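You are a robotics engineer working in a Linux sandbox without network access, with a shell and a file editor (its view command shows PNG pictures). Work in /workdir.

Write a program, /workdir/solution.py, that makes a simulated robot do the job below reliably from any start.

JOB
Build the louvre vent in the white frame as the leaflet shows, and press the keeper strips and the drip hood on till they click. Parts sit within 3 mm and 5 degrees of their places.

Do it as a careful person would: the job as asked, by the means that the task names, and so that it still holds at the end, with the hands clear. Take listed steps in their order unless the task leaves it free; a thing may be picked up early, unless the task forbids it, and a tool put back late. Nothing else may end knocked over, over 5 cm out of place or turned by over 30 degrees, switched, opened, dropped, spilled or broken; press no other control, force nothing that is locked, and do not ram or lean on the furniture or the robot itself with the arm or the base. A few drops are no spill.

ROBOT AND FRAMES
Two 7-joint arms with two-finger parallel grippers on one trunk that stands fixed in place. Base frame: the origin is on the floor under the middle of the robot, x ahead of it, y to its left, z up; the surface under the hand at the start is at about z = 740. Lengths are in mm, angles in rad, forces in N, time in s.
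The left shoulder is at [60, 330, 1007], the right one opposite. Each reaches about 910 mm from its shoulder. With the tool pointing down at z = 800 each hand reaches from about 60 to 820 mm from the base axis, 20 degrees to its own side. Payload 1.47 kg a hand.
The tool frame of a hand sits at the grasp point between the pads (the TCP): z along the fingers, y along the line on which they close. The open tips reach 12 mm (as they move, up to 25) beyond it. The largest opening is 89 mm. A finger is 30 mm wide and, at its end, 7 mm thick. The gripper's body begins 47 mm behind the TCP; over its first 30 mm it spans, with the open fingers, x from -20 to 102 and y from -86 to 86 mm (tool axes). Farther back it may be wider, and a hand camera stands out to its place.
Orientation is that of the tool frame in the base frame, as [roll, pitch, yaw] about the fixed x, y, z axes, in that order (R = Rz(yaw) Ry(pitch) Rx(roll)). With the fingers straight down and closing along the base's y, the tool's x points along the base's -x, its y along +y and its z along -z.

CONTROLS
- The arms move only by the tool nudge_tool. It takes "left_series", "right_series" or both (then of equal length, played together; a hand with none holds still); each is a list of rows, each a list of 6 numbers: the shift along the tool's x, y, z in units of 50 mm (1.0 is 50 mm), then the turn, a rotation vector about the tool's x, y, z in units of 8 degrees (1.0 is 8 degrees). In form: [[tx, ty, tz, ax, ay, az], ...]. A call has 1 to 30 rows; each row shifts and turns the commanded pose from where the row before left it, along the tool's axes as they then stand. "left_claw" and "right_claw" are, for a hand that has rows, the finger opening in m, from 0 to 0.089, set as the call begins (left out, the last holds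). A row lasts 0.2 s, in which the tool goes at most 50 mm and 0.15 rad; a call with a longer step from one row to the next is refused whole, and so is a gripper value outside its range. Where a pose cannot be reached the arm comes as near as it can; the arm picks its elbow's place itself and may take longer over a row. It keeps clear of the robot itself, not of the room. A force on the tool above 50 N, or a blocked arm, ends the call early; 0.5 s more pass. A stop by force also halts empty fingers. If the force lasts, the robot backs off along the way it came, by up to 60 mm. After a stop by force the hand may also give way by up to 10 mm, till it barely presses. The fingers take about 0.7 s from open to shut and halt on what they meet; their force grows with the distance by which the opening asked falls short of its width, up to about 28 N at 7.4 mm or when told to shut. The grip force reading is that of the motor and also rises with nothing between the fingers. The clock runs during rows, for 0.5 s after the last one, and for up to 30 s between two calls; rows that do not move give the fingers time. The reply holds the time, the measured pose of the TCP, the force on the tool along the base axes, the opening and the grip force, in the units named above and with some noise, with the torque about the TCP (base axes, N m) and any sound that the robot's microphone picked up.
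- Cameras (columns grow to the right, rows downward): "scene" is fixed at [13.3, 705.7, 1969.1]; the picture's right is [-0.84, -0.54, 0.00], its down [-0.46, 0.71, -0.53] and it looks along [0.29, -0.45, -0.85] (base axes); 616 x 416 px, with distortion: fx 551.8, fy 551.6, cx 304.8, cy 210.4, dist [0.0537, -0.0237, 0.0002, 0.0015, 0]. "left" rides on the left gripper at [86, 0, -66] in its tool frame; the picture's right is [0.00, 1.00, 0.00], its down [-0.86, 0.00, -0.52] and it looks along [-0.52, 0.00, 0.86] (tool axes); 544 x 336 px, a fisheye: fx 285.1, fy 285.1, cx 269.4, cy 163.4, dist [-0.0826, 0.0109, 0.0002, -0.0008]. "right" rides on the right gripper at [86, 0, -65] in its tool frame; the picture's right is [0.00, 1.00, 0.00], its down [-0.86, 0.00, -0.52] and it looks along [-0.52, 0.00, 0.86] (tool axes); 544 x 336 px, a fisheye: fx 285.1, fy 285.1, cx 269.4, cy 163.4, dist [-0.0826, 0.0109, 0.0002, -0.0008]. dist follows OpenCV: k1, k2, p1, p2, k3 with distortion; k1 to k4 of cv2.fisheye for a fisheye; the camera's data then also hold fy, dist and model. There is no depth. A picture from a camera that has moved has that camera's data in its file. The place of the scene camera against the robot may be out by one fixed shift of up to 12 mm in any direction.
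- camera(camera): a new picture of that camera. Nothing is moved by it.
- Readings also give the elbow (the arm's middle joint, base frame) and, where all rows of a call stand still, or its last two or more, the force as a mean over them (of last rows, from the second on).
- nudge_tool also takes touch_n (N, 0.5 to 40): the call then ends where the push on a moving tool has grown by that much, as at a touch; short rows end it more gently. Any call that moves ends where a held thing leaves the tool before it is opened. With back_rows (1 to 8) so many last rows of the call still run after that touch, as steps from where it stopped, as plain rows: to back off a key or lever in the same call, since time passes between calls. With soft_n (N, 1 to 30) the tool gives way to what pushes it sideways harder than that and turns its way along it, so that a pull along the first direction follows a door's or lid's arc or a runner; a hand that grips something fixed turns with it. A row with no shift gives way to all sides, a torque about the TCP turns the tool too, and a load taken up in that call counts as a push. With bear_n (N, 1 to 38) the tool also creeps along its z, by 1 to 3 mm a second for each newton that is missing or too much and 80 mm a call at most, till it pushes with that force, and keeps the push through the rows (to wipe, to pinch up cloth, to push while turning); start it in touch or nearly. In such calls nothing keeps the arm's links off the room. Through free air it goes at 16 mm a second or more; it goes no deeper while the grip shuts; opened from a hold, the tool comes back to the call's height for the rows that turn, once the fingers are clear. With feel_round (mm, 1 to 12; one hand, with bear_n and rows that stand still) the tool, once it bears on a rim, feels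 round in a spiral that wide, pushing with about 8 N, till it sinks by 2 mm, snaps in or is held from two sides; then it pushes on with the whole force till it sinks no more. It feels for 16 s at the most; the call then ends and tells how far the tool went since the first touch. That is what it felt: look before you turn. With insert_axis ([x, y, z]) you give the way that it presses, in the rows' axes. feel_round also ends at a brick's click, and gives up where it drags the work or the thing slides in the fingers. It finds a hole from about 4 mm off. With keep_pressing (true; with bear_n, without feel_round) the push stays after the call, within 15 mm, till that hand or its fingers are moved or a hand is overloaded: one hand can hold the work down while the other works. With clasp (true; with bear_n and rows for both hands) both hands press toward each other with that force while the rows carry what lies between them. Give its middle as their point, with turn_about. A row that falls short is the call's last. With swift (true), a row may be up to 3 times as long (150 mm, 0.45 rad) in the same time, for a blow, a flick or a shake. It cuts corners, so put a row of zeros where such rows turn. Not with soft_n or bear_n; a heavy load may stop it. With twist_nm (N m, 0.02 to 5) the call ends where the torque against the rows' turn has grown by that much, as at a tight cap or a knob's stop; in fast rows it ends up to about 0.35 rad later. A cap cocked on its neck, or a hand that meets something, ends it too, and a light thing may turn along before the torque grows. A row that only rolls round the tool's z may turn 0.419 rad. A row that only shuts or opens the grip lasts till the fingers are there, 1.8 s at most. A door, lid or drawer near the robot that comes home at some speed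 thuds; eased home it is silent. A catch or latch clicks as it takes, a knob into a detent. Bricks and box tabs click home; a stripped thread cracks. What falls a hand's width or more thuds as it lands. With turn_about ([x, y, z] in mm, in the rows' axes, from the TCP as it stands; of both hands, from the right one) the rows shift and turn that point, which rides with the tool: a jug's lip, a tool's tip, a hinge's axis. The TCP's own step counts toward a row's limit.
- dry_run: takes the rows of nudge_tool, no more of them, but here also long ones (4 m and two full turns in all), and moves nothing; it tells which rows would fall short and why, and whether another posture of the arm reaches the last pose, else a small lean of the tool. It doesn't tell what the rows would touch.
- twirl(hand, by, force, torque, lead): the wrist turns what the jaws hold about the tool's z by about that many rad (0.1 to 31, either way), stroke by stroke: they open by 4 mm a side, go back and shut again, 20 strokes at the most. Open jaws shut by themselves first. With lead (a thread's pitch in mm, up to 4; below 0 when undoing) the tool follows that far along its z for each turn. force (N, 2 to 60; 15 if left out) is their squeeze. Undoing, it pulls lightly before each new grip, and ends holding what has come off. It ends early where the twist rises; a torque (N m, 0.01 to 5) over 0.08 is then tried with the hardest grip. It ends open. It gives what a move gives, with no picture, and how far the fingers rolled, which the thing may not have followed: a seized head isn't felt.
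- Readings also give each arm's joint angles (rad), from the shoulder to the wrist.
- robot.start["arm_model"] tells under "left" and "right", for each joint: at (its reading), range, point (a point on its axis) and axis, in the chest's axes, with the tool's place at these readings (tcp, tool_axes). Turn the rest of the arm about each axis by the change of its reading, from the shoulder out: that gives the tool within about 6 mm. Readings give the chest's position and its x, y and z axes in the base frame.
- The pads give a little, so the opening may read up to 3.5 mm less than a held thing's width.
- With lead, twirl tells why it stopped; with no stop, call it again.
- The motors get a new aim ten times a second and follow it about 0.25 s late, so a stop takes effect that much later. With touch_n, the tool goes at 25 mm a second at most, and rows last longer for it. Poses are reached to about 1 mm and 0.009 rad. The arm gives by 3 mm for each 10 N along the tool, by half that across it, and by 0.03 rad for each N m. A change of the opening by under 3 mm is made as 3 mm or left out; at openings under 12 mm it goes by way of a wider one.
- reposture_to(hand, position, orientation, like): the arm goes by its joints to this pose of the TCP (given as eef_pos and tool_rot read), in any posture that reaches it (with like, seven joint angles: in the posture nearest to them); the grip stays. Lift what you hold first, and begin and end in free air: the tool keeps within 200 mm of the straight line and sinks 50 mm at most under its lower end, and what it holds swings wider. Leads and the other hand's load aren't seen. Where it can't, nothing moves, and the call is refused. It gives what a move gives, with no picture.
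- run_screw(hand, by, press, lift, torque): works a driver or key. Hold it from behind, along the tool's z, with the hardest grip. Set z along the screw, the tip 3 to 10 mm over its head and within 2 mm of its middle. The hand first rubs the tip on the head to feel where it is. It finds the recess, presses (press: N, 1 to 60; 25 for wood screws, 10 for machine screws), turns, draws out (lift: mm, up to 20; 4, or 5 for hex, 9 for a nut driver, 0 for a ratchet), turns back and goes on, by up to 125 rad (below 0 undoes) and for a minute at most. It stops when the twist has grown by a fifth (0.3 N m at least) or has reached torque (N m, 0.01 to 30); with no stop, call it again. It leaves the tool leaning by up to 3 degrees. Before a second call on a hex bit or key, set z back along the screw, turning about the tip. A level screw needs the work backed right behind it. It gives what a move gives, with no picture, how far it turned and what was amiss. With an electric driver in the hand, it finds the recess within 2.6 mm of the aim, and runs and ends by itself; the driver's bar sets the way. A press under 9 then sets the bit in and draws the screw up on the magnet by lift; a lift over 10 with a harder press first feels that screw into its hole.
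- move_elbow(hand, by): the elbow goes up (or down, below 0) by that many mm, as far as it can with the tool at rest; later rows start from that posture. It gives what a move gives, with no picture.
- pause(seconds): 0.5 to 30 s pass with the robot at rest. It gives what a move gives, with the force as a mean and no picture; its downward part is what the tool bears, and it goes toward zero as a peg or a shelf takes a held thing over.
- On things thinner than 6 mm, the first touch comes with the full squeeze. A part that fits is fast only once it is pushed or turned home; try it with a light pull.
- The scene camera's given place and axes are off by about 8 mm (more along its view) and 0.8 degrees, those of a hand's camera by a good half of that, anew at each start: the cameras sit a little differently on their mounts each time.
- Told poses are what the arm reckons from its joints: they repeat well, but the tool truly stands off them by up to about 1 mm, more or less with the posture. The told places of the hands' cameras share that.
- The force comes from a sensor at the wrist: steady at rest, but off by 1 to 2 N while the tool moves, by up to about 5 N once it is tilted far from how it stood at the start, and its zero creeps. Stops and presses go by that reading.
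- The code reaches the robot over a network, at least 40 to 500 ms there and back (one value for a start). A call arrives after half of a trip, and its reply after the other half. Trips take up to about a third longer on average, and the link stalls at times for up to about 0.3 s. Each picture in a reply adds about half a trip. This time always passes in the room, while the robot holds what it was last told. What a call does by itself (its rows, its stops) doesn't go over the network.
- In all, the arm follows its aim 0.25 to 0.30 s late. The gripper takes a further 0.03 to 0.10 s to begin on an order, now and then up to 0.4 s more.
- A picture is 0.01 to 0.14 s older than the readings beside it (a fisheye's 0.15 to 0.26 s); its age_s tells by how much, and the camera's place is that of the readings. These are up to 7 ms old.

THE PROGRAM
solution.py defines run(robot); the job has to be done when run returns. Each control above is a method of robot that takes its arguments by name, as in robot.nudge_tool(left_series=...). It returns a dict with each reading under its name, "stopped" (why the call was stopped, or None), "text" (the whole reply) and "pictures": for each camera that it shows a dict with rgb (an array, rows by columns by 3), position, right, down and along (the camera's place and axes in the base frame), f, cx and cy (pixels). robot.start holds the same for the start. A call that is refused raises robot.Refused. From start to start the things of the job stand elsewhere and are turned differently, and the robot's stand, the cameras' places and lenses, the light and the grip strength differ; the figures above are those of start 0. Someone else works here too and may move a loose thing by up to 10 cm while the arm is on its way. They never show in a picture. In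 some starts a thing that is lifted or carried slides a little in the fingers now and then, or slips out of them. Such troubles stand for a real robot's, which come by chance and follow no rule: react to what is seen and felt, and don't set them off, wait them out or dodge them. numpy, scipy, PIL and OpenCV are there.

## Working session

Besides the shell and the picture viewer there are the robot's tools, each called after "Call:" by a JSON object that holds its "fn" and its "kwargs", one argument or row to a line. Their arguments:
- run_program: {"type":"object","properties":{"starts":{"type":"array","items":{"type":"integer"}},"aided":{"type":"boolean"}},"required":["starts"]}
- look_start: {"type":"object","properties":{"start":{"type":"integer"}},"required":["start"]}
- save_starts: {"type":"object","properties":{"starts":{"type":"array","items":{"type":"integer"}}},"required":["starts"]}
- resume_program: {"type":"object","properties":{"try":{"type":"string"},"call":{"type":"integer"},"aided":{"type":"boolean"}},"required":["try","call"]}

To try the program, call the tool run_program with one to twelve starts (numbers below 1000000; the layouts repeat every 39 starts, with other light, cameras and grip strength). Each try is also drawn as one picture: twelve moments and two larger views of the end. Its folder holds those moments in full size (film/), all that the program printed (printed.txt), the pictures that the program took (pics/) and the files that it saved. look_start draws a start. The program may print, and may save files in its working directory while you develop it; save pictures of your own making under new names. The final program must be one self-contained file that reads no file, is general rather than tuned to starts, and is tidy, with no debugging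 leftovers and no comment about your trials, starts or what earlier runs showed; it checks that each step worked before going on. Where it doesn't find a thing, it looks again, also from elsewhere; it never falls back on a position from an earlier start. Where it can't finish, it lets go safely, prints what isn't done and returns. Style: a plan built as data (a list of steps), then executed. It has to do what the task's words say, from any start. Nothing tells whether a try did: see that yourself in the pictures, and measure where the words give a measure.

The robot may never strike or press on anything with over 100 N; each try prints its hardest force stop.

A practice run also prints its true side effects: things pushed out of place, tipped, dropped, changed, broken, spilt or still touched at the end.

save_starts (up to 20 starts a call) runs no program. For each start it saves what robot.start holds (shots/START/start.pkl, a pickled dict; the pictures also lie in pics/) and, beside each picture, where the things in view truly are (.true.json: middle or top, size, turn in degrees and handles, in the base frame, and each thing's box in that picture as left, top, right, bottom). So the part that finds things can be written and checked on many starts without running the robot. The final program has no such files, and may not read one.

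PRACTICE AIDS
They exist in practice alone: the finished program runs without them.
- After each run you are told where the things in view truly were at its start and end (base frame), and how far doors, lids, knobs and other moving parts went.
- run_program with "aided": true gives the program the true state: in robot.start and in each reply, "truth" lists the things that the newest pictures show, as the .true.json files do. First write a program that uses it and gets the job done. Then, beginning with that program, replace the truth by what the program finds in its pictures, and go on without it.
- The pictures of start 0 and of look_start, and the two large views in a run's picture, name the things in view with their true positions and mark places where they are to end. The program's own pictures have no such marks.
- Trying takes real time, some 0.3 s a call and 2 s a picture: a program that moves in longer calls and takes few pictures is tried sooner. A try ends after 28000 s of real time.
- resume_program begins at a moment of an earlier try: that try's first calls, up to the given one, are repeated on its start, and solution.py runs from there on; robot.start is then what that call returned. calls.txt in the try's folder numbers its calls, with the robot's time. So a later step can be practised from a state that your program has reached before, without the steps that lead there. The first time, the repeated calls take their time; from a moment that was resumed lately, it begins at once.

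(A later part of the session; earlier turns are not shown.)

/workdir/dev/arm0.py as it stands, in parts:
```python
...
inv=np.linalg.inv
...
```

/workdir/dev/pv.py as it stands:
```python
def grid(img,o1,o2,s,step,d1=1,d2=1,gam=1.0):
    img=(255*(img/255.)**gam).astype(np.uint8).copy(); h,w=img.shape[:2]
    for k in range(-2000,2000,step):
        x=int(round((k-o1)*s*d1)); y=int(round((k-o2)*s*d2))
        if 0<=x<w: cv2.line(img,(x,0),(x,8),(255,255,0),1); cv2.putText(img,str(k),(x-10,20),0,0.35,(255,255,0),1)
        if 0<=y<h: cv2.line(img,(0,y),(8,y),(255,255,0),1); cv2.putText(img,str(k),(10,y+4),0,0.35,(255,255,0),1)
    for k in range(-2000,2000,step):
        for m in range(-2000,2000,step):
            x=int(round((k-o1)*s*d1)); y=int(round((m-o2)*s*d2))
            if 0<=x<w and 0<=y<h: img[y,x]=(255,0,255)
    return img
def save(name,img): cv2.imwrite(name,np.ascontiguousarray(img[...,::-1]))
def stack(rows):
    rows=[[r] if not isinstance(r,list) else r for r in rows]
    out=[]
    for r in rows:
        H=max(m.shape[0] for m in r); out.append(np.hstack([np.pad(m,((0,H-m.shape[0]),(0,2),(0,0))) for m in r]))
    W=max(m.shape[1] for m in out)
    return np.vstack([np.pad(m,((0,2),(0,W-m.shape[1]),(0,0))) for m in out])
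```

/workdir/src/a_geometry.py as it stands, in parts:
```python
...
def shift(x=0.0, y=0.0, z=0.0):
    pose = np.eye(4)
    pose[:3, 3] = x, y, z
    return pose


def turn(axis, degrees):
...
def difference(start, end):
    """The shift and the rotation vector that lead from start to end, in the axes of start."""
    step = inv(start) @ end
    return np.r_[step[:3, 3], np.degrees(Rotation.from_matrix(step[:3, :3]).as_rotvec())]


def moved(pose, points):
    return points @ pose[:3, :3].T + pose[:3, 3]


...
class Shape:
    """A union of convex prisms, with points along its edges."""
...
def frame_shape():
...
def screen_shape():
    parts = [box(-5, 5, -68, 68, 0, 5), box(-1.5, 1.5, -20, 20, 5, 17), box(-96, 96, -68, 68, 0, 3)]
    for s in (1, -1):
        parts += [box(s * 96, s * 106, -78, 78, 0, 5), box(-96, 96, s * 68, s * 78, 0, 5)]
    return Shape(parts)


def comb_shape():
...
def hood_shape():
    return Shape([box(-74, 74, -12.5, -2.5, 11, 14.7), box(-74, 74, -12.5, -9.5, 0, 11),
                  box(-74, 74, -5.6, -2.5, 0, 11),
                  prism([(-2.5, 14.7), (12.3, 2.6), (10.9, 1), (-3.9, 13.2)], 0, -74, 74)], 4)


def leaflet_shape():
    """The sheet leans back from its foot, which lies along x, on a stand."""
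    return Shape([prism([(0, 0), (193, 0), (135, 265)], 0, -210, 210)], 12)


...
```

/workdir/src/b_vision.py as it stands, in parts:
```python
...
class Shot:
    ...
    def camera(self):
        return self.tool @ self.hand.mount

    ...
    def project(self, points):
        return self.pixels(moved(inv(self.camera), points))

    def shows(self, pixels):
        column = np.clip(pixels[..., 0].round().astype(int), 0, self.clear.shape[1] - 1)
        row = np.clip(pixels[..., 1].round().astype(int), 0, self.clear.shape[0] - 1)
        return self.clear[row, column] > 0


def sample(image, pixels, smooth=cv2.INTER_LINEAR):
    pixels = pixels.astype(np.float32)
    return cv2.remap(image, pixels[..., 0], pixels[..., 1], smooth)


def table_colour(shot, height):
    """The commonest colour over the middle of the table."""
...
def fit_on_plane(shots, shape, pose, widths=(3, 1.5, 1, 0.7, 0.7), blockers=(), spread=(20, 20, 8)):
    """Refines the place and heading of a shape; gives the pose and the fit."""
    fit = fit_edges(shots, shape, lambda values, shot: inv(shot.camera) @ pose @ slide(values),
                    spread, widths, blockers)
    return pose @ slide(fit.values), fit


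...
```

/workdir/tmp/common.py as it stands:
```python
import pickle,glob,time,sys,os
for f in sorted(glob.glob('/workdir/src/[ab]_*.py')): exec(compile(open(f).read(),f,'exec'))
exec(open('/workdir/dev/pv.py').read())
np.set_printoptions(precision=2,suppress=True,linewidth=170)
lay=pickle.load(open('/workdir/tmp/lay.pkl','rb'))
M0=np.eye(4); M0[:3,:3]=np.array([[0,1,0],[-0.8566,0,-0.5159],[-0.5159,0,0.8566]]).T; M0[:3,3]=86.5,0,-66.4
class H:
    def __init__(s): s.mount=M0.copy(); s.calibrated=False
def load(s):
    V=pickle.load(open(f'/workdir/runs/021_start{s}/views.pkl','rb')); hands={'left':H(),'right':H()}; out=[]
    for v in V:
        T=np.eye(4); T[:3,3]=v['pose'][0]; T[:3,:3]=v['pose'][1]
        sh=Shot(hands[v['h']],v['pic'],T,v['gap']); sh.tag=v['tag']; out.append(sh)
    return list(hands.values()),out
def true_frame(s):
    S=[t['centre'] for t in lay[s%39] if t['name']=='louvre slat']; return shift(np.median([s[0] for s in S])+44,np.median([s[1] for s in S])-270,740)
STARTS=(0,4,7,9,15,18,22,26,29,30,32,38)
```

View /workdir/tmp/a.png

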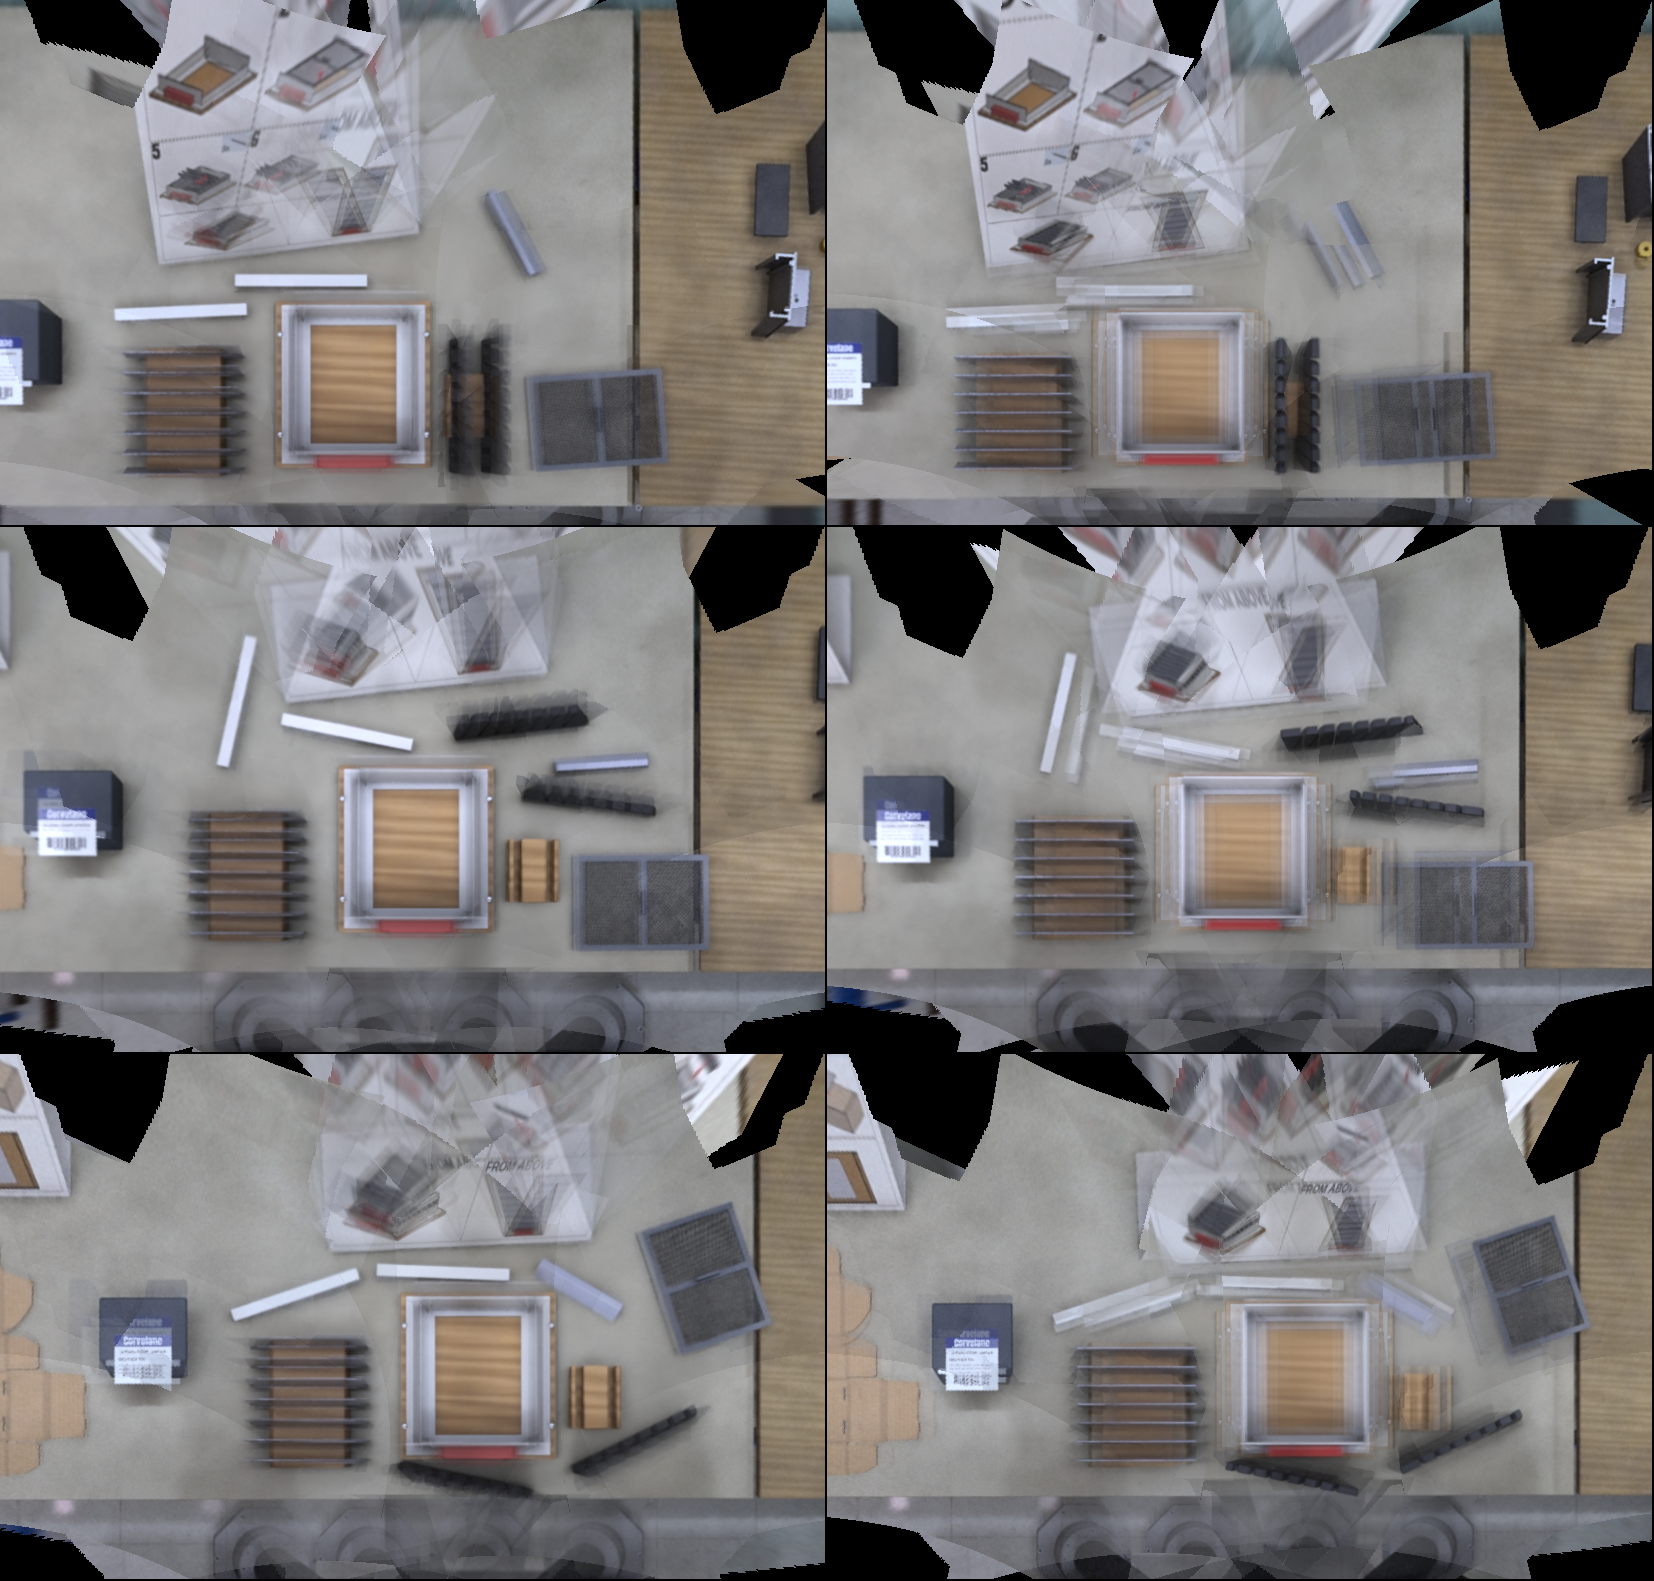

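```bash
cd /workdir; cat > src/c_find.py <<'E'


# ---------------------------------------------------------------- finding things

def ramp(value, none, full):
    return np.clip((value - none) / (full - none), 0, 1)


def blueness(rgb):
    return (rgb[..., 2] - rgb[..., 0]) / (rgb.mean(-1) + 0.1)


COLOURS = {  # of colours that are given as multiples of the table's
    'red': lambda rgb: ramp(rgb[..., 0] / (rgb[..., 1] + 0.05), 1.4, 1.9),
    'white': lambda rgb: ramp(rgb.mean(-1), 1.08, 1.3),
    'paper': lambda rgb: ramp(blueness(rgb), 0.01, 0.07) * ramp(rgb.mean(-1), 0.7, 0.9),
    'black': lambda rgb: ramp(rgb.max(-1), 0.65, 0.35),
    'blue': lambda rgb: ramp(blueness(rgb), 0.04, 0.22) * ramp(rgb[..., 2], 0.35, 0.7),
}


@dataclass(eq=False)
class Kind:
    name: str
    shape: Shape
    hull: Shape        # a plainer form, for what it hides and what it is in the way of
    colour: str
    level: float       # the height at which it shows the patches
    patches: list      # rectangles (x0, x1, y0, y1) of that colour, as seen from above
    feet: tuple = (0,)  # heights at which it may stand: on the table or in a rack
    headings: tuple = (0,)  # turns that the patches do not tell apart


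def bar(length, width, height):
    return Shape([box(-length / 2, length / 2, -width / 2, width / 2, 0, height)], 4)


FRAME = Kind('frame', frame_shape(), frame_shape(), 'red', 34.7, [(-131, -110, -60, 60)])
LEAFLET = Kind('leaflet', leaflet_shape(), leaflet_shape(), 'paper', 2, [(-210, 210, 0, 14)])
SCREEN = Kind('screen', screen_shape(), Shape([box(-106, 106, -78, 78, 0, 5), box(-1.5, 1.5, -20, 20, 5, 17)]),
              'blue', 5, [(-106, -96, -78, 78), (96, 106, -78, 78), (-106, 106, 68, 78), (-106, 106, -78, -68),
                          (-5, 5, -78, 78)])
COMB = Kind('comb', comb_shape(), bar(213, 12, COMB_HEIGHT), 'black', 45, [(-106, 106, -6, 6)], (0, 4), (0, 180))
SLAT = Kind('slat', bar(188, 3, 38), bar(188, 3, 38), 'blue', 43, [(-94, 94, -1.5, 1.5)], (5,))
KEEPER = Kind('keeper', bar(212, 19, 12.4), bar(212, 19, 12.4), 'white', 12.4, [(-106, 106, -9.5, 9.5)])
HOOD = Kind('hood', hood_shape(), hood_shape(), 'blue', 9, [(-74, 74, -12, 12)], (0,), (0, 180))


@dataclass(eq=False)
class Thing:
    kind: Kind
    pose: np.ndarray
    support: float = 0.0

    def distance(self, points):
        return self.kind.hull.distance(moved(inv(self.pose), points))

    def outline(self):
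        return moved(self.pose, self.kind.hull.points)


def overhead_view(shots, area, height, table, grain):
    """The pictures merged into one view from above, sharp at this height, in multiples of the table's colour."""
    x0, x1, y0, y1 = area
    grid = np.stack(np.meshgrid(np.arange(x0, x1, grain), np.arange(y0, y1, grain), [height]), -1)[:, :, 0]
    grid = grid.astype(np.float32)
    total, weights = 1e-6, 1e-6
    for shot in shots:
        pixels, sight = shot.project(grid), shot.camera[:3, 3] - grid
        weight = (shot.shows(pixels) * (300 * sight[..., 2] / (sight ** 2).sum(-1)) ** 3)[..., None]
        total = total + weight * sample(shot.rgb, pixels) / table_colour(shot, table)
        weights = weights + weight
    return grid, (total / weights).astype(np.float32)


def likely_poses(kind, shots, area, table, count, grain=2.0):
    """Poses on the table at which the kind's patches have its colour and their surroundings do not."""
    grid, view = overhead_view(shots, area, table + kind.level, table, grain)
    colour = COLOURS[kind.colour](view).astype(np.float32)
    patches = np.array(kind.patches, float)
    middle = np.array([patches[:, :2].mean(), patches[:, 2:].mean()])
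    centres = np.c_[patches[:, :2].mean(1), patches[:, 2:].mean(1)] - middle
    halves = np.c_[np.ptp(patches[:, :2], axis=1), np.ptp(patches[:, 2:], axis=1)] / 2
    size = int(norm(abs(centres) + halves, axis=1).max() / grain) + 6
    square = np.stack(np.meshgrid(*[np.arange(-size, size + 1) * grain] * 2), -1)
    best, angles = np.full(colour.shape, -1, np.float32), np.zeros(colour.shape)
    for angle in np.arange(0, 180, 2.0):
        local = square @ turn('z', angle)[:2, :2]
        outside = np.min([(abs(local - c) - h).max(-1) for c, h in zip(centres, halves)], 0)
        inner, rim = ramp(outside, 1, -1), ramp(outside, 1, 3) * ramp(outside, 8, 6)
        score = cv2.filter2D(colour, -1, (inner / inner.sum() - rim / rim.sum()).astype(np.float32),
                             borderType=cv2.BORDER_CONSTANT)
        angles[score > best] = angle
        best = np.maximum(best, score)
    peaks = np.argwhere((best == cv2.dilate(best, np.ones((7, 7), np.uint8))) & (best > 0.1))
    peaks = sorted(map(tuple, peaks), key=lambda peak: -best[peak])[:count]
    flips = (0, 180) if middle.any() else kind.headings
    return [(best[peak], shift(*grid[peak][:2], table) @ turn('z', angles[peak] + flip) @ shift(*-middle))
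            for peak in peaks for flip in flips]
E
sed -i 's/\[ab\]_/[abc]_/' tmp/common.py
cat >> tmp/common.py <<'E'
def truth(s,kind):
    nm={'screen':'insect screen','comb':'black slat comb','slat':'louvre slat','keeper':'white keeper strip','hood':'drip hood','leaflet':'leaflet'}
    if kind is FRAME: return [true_frame(s)@shift(1)]
    T=lay[s%39]
    if kind is LEAFLET: T=[t for t in pickle.load(open(f'/workdir/runs/021_start{s}/things.pkl','rb')) if t['name']=='leaflet' and -200<t['centre'][1]<400]
    out=[]
    for t in T:
        if t['name']==nm[kind.name]:
            P=shift(*t['centre'][:2],t['foot_top_z'][0])@turn('z',t['yaw']+(90 if kind in(SCREEN,COMB,KEEPER) else 0))
            out.append(P@shift(0,-96.5) if kind is LEAFLET else P)
    return out
def err(s,kind,P):
    best=None
    for T in truth(s,kind):
        for f in ((0,180) if kind in (SCREEN,SLAT,KEEPER) else (0,)):
            d=difference(T@turn('z',f),P)[[0,1,2,5]]
            if best is None or norm(d)<norm(best): best=d
    return best if best is not None else np.full(4,999.)
def calibrated(s):
    cal=pickle.load(open('/workdir/tmp/cal.pkl','rb')); hands,shots=load(s)
    for h,m in zip(hands,cal[s][1]): h.mount=m
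    return hands,shots,cal[s][0]
AREA=(240,1080,-640,700)
E
cat > tmp/t3.py <<'E'
exec(open('/workdir/tmp/common.py').read())
kind=globals()[sys.argv[1]]; n=int(sys.argv[2])
for s in STARTS:
    hands,shots,F=calibrated(s); t=time.time()
    if kind is FRAME: hands,shots=load(s); shots=[x for x in shots if x.tag=='survey']
    C=likely_poses(kind,shots,AREA,740,n); t1=time.time()-t; out=[]
    for sc,P in C:
      for f in kind.feet:
        Q,fit=fit_on_plane(shots,kind.shape,P@shift(z=f),blockers=[Thing(FRAME,F)] if kind is not FRAME else ()); e=err(s,kind,Q); e0=err(s,kind,P)
        out.append('%.2f/%.2f'%(sc,fit.support)+('*(%.0f,%.0f>%.1f,%.1f,%.0f,%.1f)'%(*e0[:2],*e) if norm(e)<12 else ''))
    print(s,'%.1f %.1fs'%(t1,time.time()-t),' '.join(out))
E
for k in "FRAME 2" "KEEPER 5" "SCREEN 3" "HOOD 4"; do echo $k; python3 tmp/t3.py $k; done
```

```text
FRAME 2
0 1.6 2.2s 0.34/0.58*(-12,1>-9.1,0.4,0,0.1) 0.34/0.34 0.34/0.72*(-10,1>-6.4,0.3,0,-0.1) 0.34/0.34
4 1.6 1.9s 0.63/0.31 0.63/0.47*(-8,-9>-7.2,-7.8,0,-4.3)
7 1.5 1.9s 0.87/0.70*(-10,-1>-9.8,0.4,0,0.3) 0.87/0.29
9 1.6 1.9s 0.72/0.70*(-6,1>-2.8,-0.4,0,-0.0) 0.72/0.29
15 1.6 2.0s 0.76/0.71*(-4,-1>-2.6,-0.3,0,-0.0) 0.76/0.32
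18 1.6 2.0s 0.83/0.29 0.83/0.54*(-4,-5>-2.6,-5.2,0,-1.7)
22 1.7 2.0s 0.89/0.68*(-4,3>-2.9,3.8,0,0.5) 0.89/0.31
26 1.6 1.9s 0.55/0.53*(-2,7>-1.0,3.5,0,1.1) 0.55/0.26
29 1.6 2.0s 0.90/0.67*(0,5>1.7,5.6,0,-0.1) 0.90/0.39
30 1.6 2.0s 0.86/0.33 0.86/0.71*(-6,-7>-4.0,-6.2,0,-0.4)
32 1.6 2.3s 0.94/0.78*(-6,-1>-1.5,0.2,0,-0.1) 0.94/0.34 0.11/0.36 0.11/0.30
38 1.6 1.9s 0.87/0.61*(-2,-5>-0.7,-3.8,0,0.4) 0.87/0.27
KEEPER 5
0 1.8 2.3s 0.93/0.95*(1,1>0.4,1.0,0,-0.1) 0.92/0.89*(0,1>-0.4,1.6,0,0.5) 0.61/0.74 0.37/0.60 0.37/0.60
4 1.7 2.0s 0.93/0.90*(1,0>0.4,0.4,0,0.2) 0.90/0.95*(1,1>0.5,0.4,0,-0.5) 0.29/0.42 0.28/0.42 0.27/0.42
7 1.7 2.1s 0.92/0.91*(1,0>0.3,0.2,0,0.4) 0.91/0.97*(-1,0>0.2,0.6,0,0.0) 0.66/0.79 0.55/0.60 0.52/0.77
9 1.7 2.2s 0.89/0.86*(0,0>0.0,0.9,0,0.1) 0.89/0.82*(-1,0>-0.5,0.8,0,-0.3) 0.54/0.65 0.40/0.60 0.36/0.61
15 1.7 2.1s 0.95/0.93*(0,0>-0.6,0.4,0,-0.5) 0.92/0.92*(0,1>-0.3,0.9,0,0.3) 0.38/0.93 0.38/1.00 0.38/0.75
18 1.7 2.1s 0.94/0.91*(1,-1>0.4,0.1,0,0.6) 0.92/0.85*(0,-1>-0.3,-0.7,0,-0.4) 0.55/0.69 0.42/0.40 0.41/0.00
22 1.7 2.2s 0.94/0.95*(0,0>0.2,0.3,0,0.2) 0.90/0.75*(0,0>-0.1,-1.0,0,-0.4) 0.43/0.65 0.43/0.65 0.43/0.65
26 1.8 2.1s 0.93/0.86*(-1,-0>-0.5,-0.2,0,-0.6) 0.91/0.84*(-1,-0>-0.5,-0.7,0,0.3) 0.55/0.45 0.51/0.53 0.51/0.49
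29 1.8 2.1s 0.92/0.93*(1,1>1.5,0.3,0,0.5) 0.90/0.93*(2,0>1.9,0.6,0,-0.2) 0.41/0.63 0.41/0.64 0.41/0.63
30 1.8 2.2s 0.93/0.90*(-1,1>0.1,0.4,0,-0.1) 0.90/0.93*(-1,0>-0.4,0.2,0,0.4) 0.46/0.00 0.46/0.80 0.46/0.93
32 1.7 1.9s 0.82/0.73*(-2,-0>-1.6,-0.6,0,-0.2) 0.49/0.60 0.49/0.56 0.48/0.59 0.48/0.71*(1,-1>0.7,-1.8,0,-0.5)
38 1.7 2.0s 0.90/0.83*(0,0>-0.7,-0.1,0,0.5) 0.86/0.63*(-2,-0>-0.7,-0.6,0,0.5) 0.75/0.43 0.42/0.60 0.41/0.48
SCREEN 3
0 2.4 2.9s 0.63/0.91*(1,1>0.6,0.2,0,0.1) 0.39/0.57 0.34/0.70
4 2.3 3.0s 0.53/0.87*(-1,-1>-0.1,-1.0,0,0.2) 0.35/0.50 0.27/0.57
7 2.3 2.8s 0.67/0.95*(-1,-1>-0.4,-0.5,0,-0.1) 0.40/0.57 0.38/0.71
9 2.4 3.0s 0.58/0.79*(1,0>0.6,0.7,0,-0.2) 0.36/0.57 0.30/0.50
15 2.3 2.9s 0.64/0.89*(0,0>0.1,0.3,0,-0.3) 0.38/0.60 0.36/0.56
18 2.3 2.8s 0.69/0.93*(-1,0>-0.4,0.1,0,-0.4) 0.41/0.55 0.39/0.63
22 2.2 2.8s 0.66/0.90*(1,0>0.4,-0.2,0,-0.0) 0.39/0.56 0.39/0.67
26 2.1 2.6s 0.63/0.88*(-0,0>-0.2,-0.6,0,-0.6) 0.38/0.46 0.37/0.60
29 2.1 2.6s 0.60/0.91*(3,1>1.7,0.4,0,0.5) 0.37/0.65 0.36/0.65
30 2.2 2.7s 0.60/0.80*(-1,-1>-1.2,-0.5,0,-0.0) 0.36/0.58 0.35/0.53
32 2.0 2.4s 0.56/0.76*(0,1>-0.1,0.6,0,-0.7) 0.35/0.52 0.31/0.58
38 2.1 2.6s 0.49/0.80*(-2,0>-1.5,-0.3,0,0.3) 0.31/0.55 0.28/0.63
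HOOD 4
0 1.9 2.4s 0.73/0.66 0.73/0.89*(-0,-2>-0.4,-0.6,0,-0.0) 0.47/0.50 0.47/0.55 0.44/0.37 0.44/0.34 0.44/0.32 0.44/0.34
4 2.0 2.6s 0.73/0.49 0.73/0.90*(0,-3>0.2,-0.2,0,-0.1) 0.43/0.49 0.43/0.60 0.43/0.42 0.43/0.56 0.42/0.49 0.42/0.63
7 2.0 2.4s 0.79/0.65 0.79/0.91*(-3,-2>-1.0,0.7,0,0.4) 0.54/0.42 0.54/0.40 0.53/0.47 0.53/0.44 0.45/0.59 0.45/0.50
9 2.0 2.7s 0.85/0.67 0.85/0.80*(-2,-2>0.3,-1.1,0,-0.3) 0.39/0.50 0.39/0.55 0.39/0.48 0.39/0.59 0.38/0.50 0.38/0.52
15 2.0 2.6s 0.65/0.79*(-1,2>0.1,1.8,0,0.2) 0.65/0.48 0.36/0.53 0.36/0.57 0.36/0.44 0.36/0.46 0.35/0.51 0.35/0.62
18 1.9 2.6s 0.79/0.48 0.79/0.88*(-0,-2>0.4,0.1,0,-0.3) 0.43/0.28 0.43/0.22 0.41/0.52 0.41/0.49 0.40/0.54 0.40/0.49
22 1.9 2.4s 0.58/0.84*(1,-4>0.1,0.3,0,0.5) 0.58/0.46 0.55/0.32 0.55/0.41 0.51/0.58 0.51/0.61 0.50/0.39 0.50/0.35
26 1.9 2.4s 0.87/0.34 0.87/0.70*(0,-2>0.1,-1.4,0,-0.6) 0.44/0.34 0.44/0.32 0.36/0.32 0.36/0.36 0.34/0.49 0.34/0.46
29 1.9 2.5s 0.59/0.84*(2,-1>1.6,0.0,0,0.2) 0.59/0.48 0.40/0.54 0.40/0.56 0.39/0.39 0.39/0.37 0.39/0.54 0.39/0.53
30 1.9 2.5s 0.83/0.86*(-2,-0>-1.1,0.8,0,0.1) 0.83/0.51 0.59/0.60 0.59/0.56 0.59/0.56 0.59/0.53 0.58/0.56 0.58/0.56
32 1.7 2.2s 0.57/0.65*(-0,-2>-1.1,0.2,0,0.2) 0.57/0.48 0.54/0.53 0.54/0.57 0.54/0.51 0.54/0.55 0.51/0.50 0.51/0.54
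38 1.8 2.4s 0.80/0.77*(-1,0>-0.6,0.1,0,-0.2) 0.80/0.44 0.64/0.54 0.64/0.46 0.59/0.55 0.59/0.49 0.58/0.45 0.58/0.55
```

```bash
cd /workdir; (echo COMB; python3 tmp/t3.py COMB 3; echo LEAFLET; python3 tmp/t3.py LEAFLET 4) > tmp/o1.txt 2>&1 & (echo SLAT; python3 tmp/t3.py SLAT 14 | sed 's/([^>]*>/(/g') > tmp/o2.txt 2>&1; wait; cat tmp/o1.txt tmp/o2.txt
```

```text
COMB
0 1.8 2.3s 0.71/0.53 0.71/0.55 0.71/0.41 0.71/0.44 0.71/0.53 0.71/0.55 0.71/0.40 0.71/0.45 0.70/0.52 0.70/0.55 0.70/0.40 0.70/0.43
4 1.8 2.7s 0.70/0.43 0.70/0.44 0.70/0.36 0.70/0.34 0.69/0.44 0.69/0.43 0.69/0.36 0.69/0.32 0.68/0.44 0.68/0.41 0.68/0.32 0.68/0.32
7 1.8 2.8s 0.58/0.58 0.58/0.58 0.58/0.49 0.58/0.53 0.53/0.55 0.53/0.56 0.53/0.44 0.53/0.52 0.52/0.26 0.52/0.26 0.52/0.25 0.52/0.25
9 1.7 2.8s 0.68/0.39 0.68/0.42 0.68/0.34 0.68/0.39 0.66/0.40 0.66/0.44 0.66/0.33 0.66/0.37 0.66/0.39 0.66/0.44 0.66/0.33 0.66/0.37
15 1.8 2.7s 0.74/0.56 0.74/0.41 0.74/0.60 0.74/0.39 0.74/0.58 0.74/0.46 0.74/0.65 0.74/0.46 0.74/0.56 0.74/0.47 0.74/0.65 0.74/0.51
18 1.8 2.7s 0.75/0.51 0.75/0.48 0.75/0.48 0.75/0.40 0.75/0.51 0.75/0.49 0.75/0.48 0.75/0.39 0.75/0.52 0.75/0.48 0.75/0.47 0.75/0.39
22 1.8 2.4s 0.76/0.53 0.76/0.53 0.76/0.43 0.76/0.43 0.73/0.50 0.73/0.50 0.73/0.43 0.73/0.43 0.73/0.49 0.73/0.50 0.73/0.42 0.73/0.41
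26 1.9 2.8s 0.64/0.35 0.64/0.32 0.64/0.32 0.64/0.31 0.60/0.34 0.60/0.32 0.60/0.31 0.60/0.30 0.60/0.31 0.60/0.31 0.60/0.31 0.60/0.30
29 1.8 2.9s 0.56/0.48 0.56/0.48 0.56/0.44 0.56/0.42 0.55/0.50 0.55/0.45 0.55/0.44 0.55/0.41 0.48/0.48 0.48/0.43 0.48/0.44 0.48/0.40
30 1.8 2.9s 0.63/0.43 0.63/0.42 0.63/0.37 0.63/0.36 0.60/0.43 0.60/0.41 0.60/0.37 0.60/0.36 0.60/0.41 0.60/0.41 0.60/0.37 0.60/0.35
32 1.6 2.3s 0.74/0.41 0.74/0.53 0.74/0.43 0.74/0.48 0.74/0.42 0.74/0.54 0.74/0.42 0.74/0.47 0.74/0.40 0.74/0.53 0.74/0.35 0.74/0.48
38 1.7 2.5s 0.63/0.55 0.63/0.48 0.63/0.40 0.63/0.33 0.63/0.52 0.63/0.53 0.63/0.40 0.63/0.34 0.51/0.23 0.51/0.21 0.51/0.26 0.51/0.19
LEAFLET
0 1.8 2.3s 0.46/0.29 0.46/0.72*(-0,3>-0.3,3.6,0,0.4) 0.42/0.30 0.42/0.58 0.41/0.31 0.41/0.60 0.41/0.28 0.41/0.60
4 1.9 2.5s 0.43/0.34 0.43/0.66*(-2,4>-0.8,7.8,0,0.2) 0.38/0.34 0.38/0.50 0.38/0.31 0.38/0.30 0.36/0.35 0.36/0.28
7 2.0 2.5s 0.55/0.29 0.55/0.79*(-1,4>2.1,7.3,0,0.2) 0.54/0.31 0.54/0.75*(-15,4>-9.0,7.3,0,0.2) 0.53/0.29 0.53/0.71 0.52/0.30 0.52/0.65
9 2.0 2.4s 0.53/0.25 0.53/0.65*(1,3>3.5,5.5,0,1.3) 0.43/0.34 0.43/0.46 0.42/0.32 0.42/0.49 0.42/0.34 0.42/0.48
15 2.0 2.5s 0.56/0.29 0.56/0.78*(3,3>1.9,6.1,0,0.2) 0.53/0.28 0.53/0.71*(-13,2>-9.3,6.0,0,0.2) 0.53/0.29 0.53/0.65 0.52/0.30 0.52/0.60
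18 1.9 2.3s 0.53/0.22 0.53/0.79*(-6,4>-1.6,6.8,0,0.4) 0.52/0.22 0.52/0.83*(8,4>2.5,6.9,0,0.4) 0.51/0.22 0.51/0.68 0.51/0.36 0.51/0.51
22 1.9 2.4s 0.55/0.29 0.55/0.83*(-4,3>-0.6,5.4,0,-0.5) 0.51/0.39 0.51/0.55 0.50/0.23 0.50/0.60 0.49/0.24 0.49/0.61
26 2.0 2.5s 0.38/0.23 0.38/0.60*(-0,3>0.4,5.7,0,-0.6) 0.31/0.29 0.31/0.26 0.31/0.29 0.31/0.26 0.31/0.22 0.31/0.20
29 2.1 2.7s 0.41/0.34 0.41/0.69*(-1,3>-1.5,7.8,0,0.2) 0.34/0.32 0.34/0.58 0.34/0.34 0.34/0.36 0.34/0.34 0.34/0.35
30 2.0 2.4s 0.42/0.38 0.42/0.47 0.37/0.35 0.37/0.43 0.37/0.35 0.37/0.38 0.33/0.25 0.33/0.25
32 1.8 2.1s 0.54/0.35 0.54/0.78*(1,2>2.8,4.1,0,-0.3) 0.52/0.55 0.52/0.42 0.49/0.71 0.49/0.39 0.48/0.64 0.48/0.39
38 1.9 2.3s 0.53/0.34 0.53/0.68*(-1,2>0.1,3.6,0,-0.4) 0.35/0.29 0.35/0.26 0.34/0.33 0.34/0.44 0.34/0.34 0.34/0.36
SLAT
0 1.6 2.3s 0.61/0.57 0.60/0.61 0.46/0.37 0.46/0.37 0.45/0.53 0.45/0.42 0.45/0.46 0.45/0.49 0.40/0.51 0.37/0.36 0.37/0.36 0.37/0.36 0.37/0.36 0.37/0.36
4 1.6 2.7s 0.35/0.43 0.35/0.43 0.35/0.43 0.35/0.45 0.32/0.38 0.28/0.48 0.28/0.45 0.28/0.45 0.28/0.45 0.28/0.45 0.28/0.45 0.28/0.45 0.27/0.64 0.27/0.38
7 1.7 2.5s 0.59/0.61 0.49/0.56 0.48/0.44 0.48/0.42 0.48/0.45 0.48/0.47 0.48/0.43 0.47/0.52 0.46/0.50 0.44/0.59 0.44/0.57 0.43/0.59 0.43/0.56 0.43/0.49
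9 1.7 2.5s 0.39/0.39 0.35/0.27 0.35/0.32 0.34/0.30 0.34/0.35 0.34/0.37 0.34/0.37 0.33/0.36 0.33/0.42 0.33/0.33 0.33/0.57 0.33/0.55 0.31/0.37 0.31/0.41
15 1.7 2.4s 0.32/0.39 0.31/0.21 0.31/0.21 0.31/0.22 0.25/0.39 0.24/0.35 0.24/0.47 0.24/0.32 0.23/0.46 0.23/0.42 0.23/0.29 0.23/0.29 0.23/0.29 0.23/0.29
18 1.7 2.6s 0.57/0.49 0.50/0.46 0.49/0.46 0.49/0.45 0.34/0.44 0.34/0.44 0.34/0.44 0.34/0.45 0.34/0.44 0.34/0.43 0.34/0.42 0.34/0.42 0.34/0.41 0.34/0.41
22 1.8 2.4s 0.45/0.36 0.44/0.29 0.37/0.37 0.37/0.40 0.37/0.39 0.37/0.40 0.37/0.38 0.37/0.38 0.37/0.42 0.37/0.38 0.37/0.39 0.37/0.39 0.37/0.40 0.37/0.40
26 1.8 2.7s 0.57/0.36 0.44/0.29 0.44/0.37 0.39/0.55 0.34/0.40 0.34/0.34 0.33/0.81*(-0.4,-0.6,0,0.1) 0.32/0.73*(-0.5,-0.8,0,-0.1) 0.32/0.27 0.32/0.27 0.32/0.28 0.32/0.28 0.32/0.29 0.32/0.24
29 1.8 2.8s 0.53/0.48 0.47/0.67 0.47/0.50 0.32/0.41 0.32/0.38 0.31/0.68*(1.3,-0.0,0,0.2) 0.27/0.77*(1.0,0.2,0,0.2) 0.27/0.79*(0.7,0.3,0,0.1) 0.26/0.78*(1.0,0.2,0,0.2) 0.25/0.50 0.25/0.47 0.24/0.38 0.24/0.38 0.24/0.36
30 1.7 2.8s 0.39/0.55 0.34/0.59 0.34/0.44 0.33/0.60 0.33/0.44 0.33/0.42 0.32/0.81*(-0.3,0.2,0,-0.1) 0.32/0.74*(-0.8,0.1,0,-0.1) 0.32/0.78*(-0.5,0.1,0,-0.1) 0.31/0.35 0.31/0.78*(-0.7,0.1,0,-0.0) 0.31/0.75*(-0.5,0.1,0,-0.1) 0.30/0.69 0.30/0.39
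32 1.5 2.1s 0.37/0.36 0.37/0.36 0.37/0.37 0.37/0.37 0.37/0.36 0.37/0.37 0.37/0.35 0.37/0.35 0.37/0.36 0.37/0.36 0.37/0.36 0.37/0.35 0.37/0.34 0.37/0.35
38 1.6 2.4s 0.35/0.58 0.35/0.59 0.34/0.41 0.34/0.49 0.32/0.46 0.32/0.32 0.32/0.49 0.32/0.40 0.31/0.47 0.31/0.31 0.30/0.50 0.30/0.33 0.30/0.35 0.30/0.34
```

```bash
cd /workdir; cat > tmp/t4.py <<'E'
exec(open('/workdir/tmp/common.py').read())
ims=[]
for s in (0,4,15,32):
    hands,shots,F=calibrated(s); x,y=F[:2,3]; row=[]
    for sub in (shots,[sh for sh in shots if sh.tag=='survey']):
        g,v=overhead_view(sub,(x-160,x+80,y+150,y+390),783,740,1.0)
        row+=[np.clip(v*220,0,255).astype(np.uint8),np.repeat(np.clip((v[...,2]-v[...,0])*800+128,0,255)[...,None],3,2).astype(np.uint8)]
    C=truth(s,COMB)[0]; x,y=C[:2,3]
    g,v=overhead_view(shots,(x-120,x+120,y-120,y+120),C[2,3]+46.9,740,1.0); im=np.clip(v*300,0,255).astype(np.uint8)
    for p in moved(C,COMB.shape.points[COMB.shape.points[:,2]>46]): im[int(p[1]-y+120),int(p[0]-x+120)]=(255,0,255)
    row+=[im]
    ims.append([cv2.resize(r,None,fx=1.4,fy=1.4) for r in row])
save('tmp/a.png',stack(ims))
E
python3 tmp/t4.py
```

```text
(no output)
```

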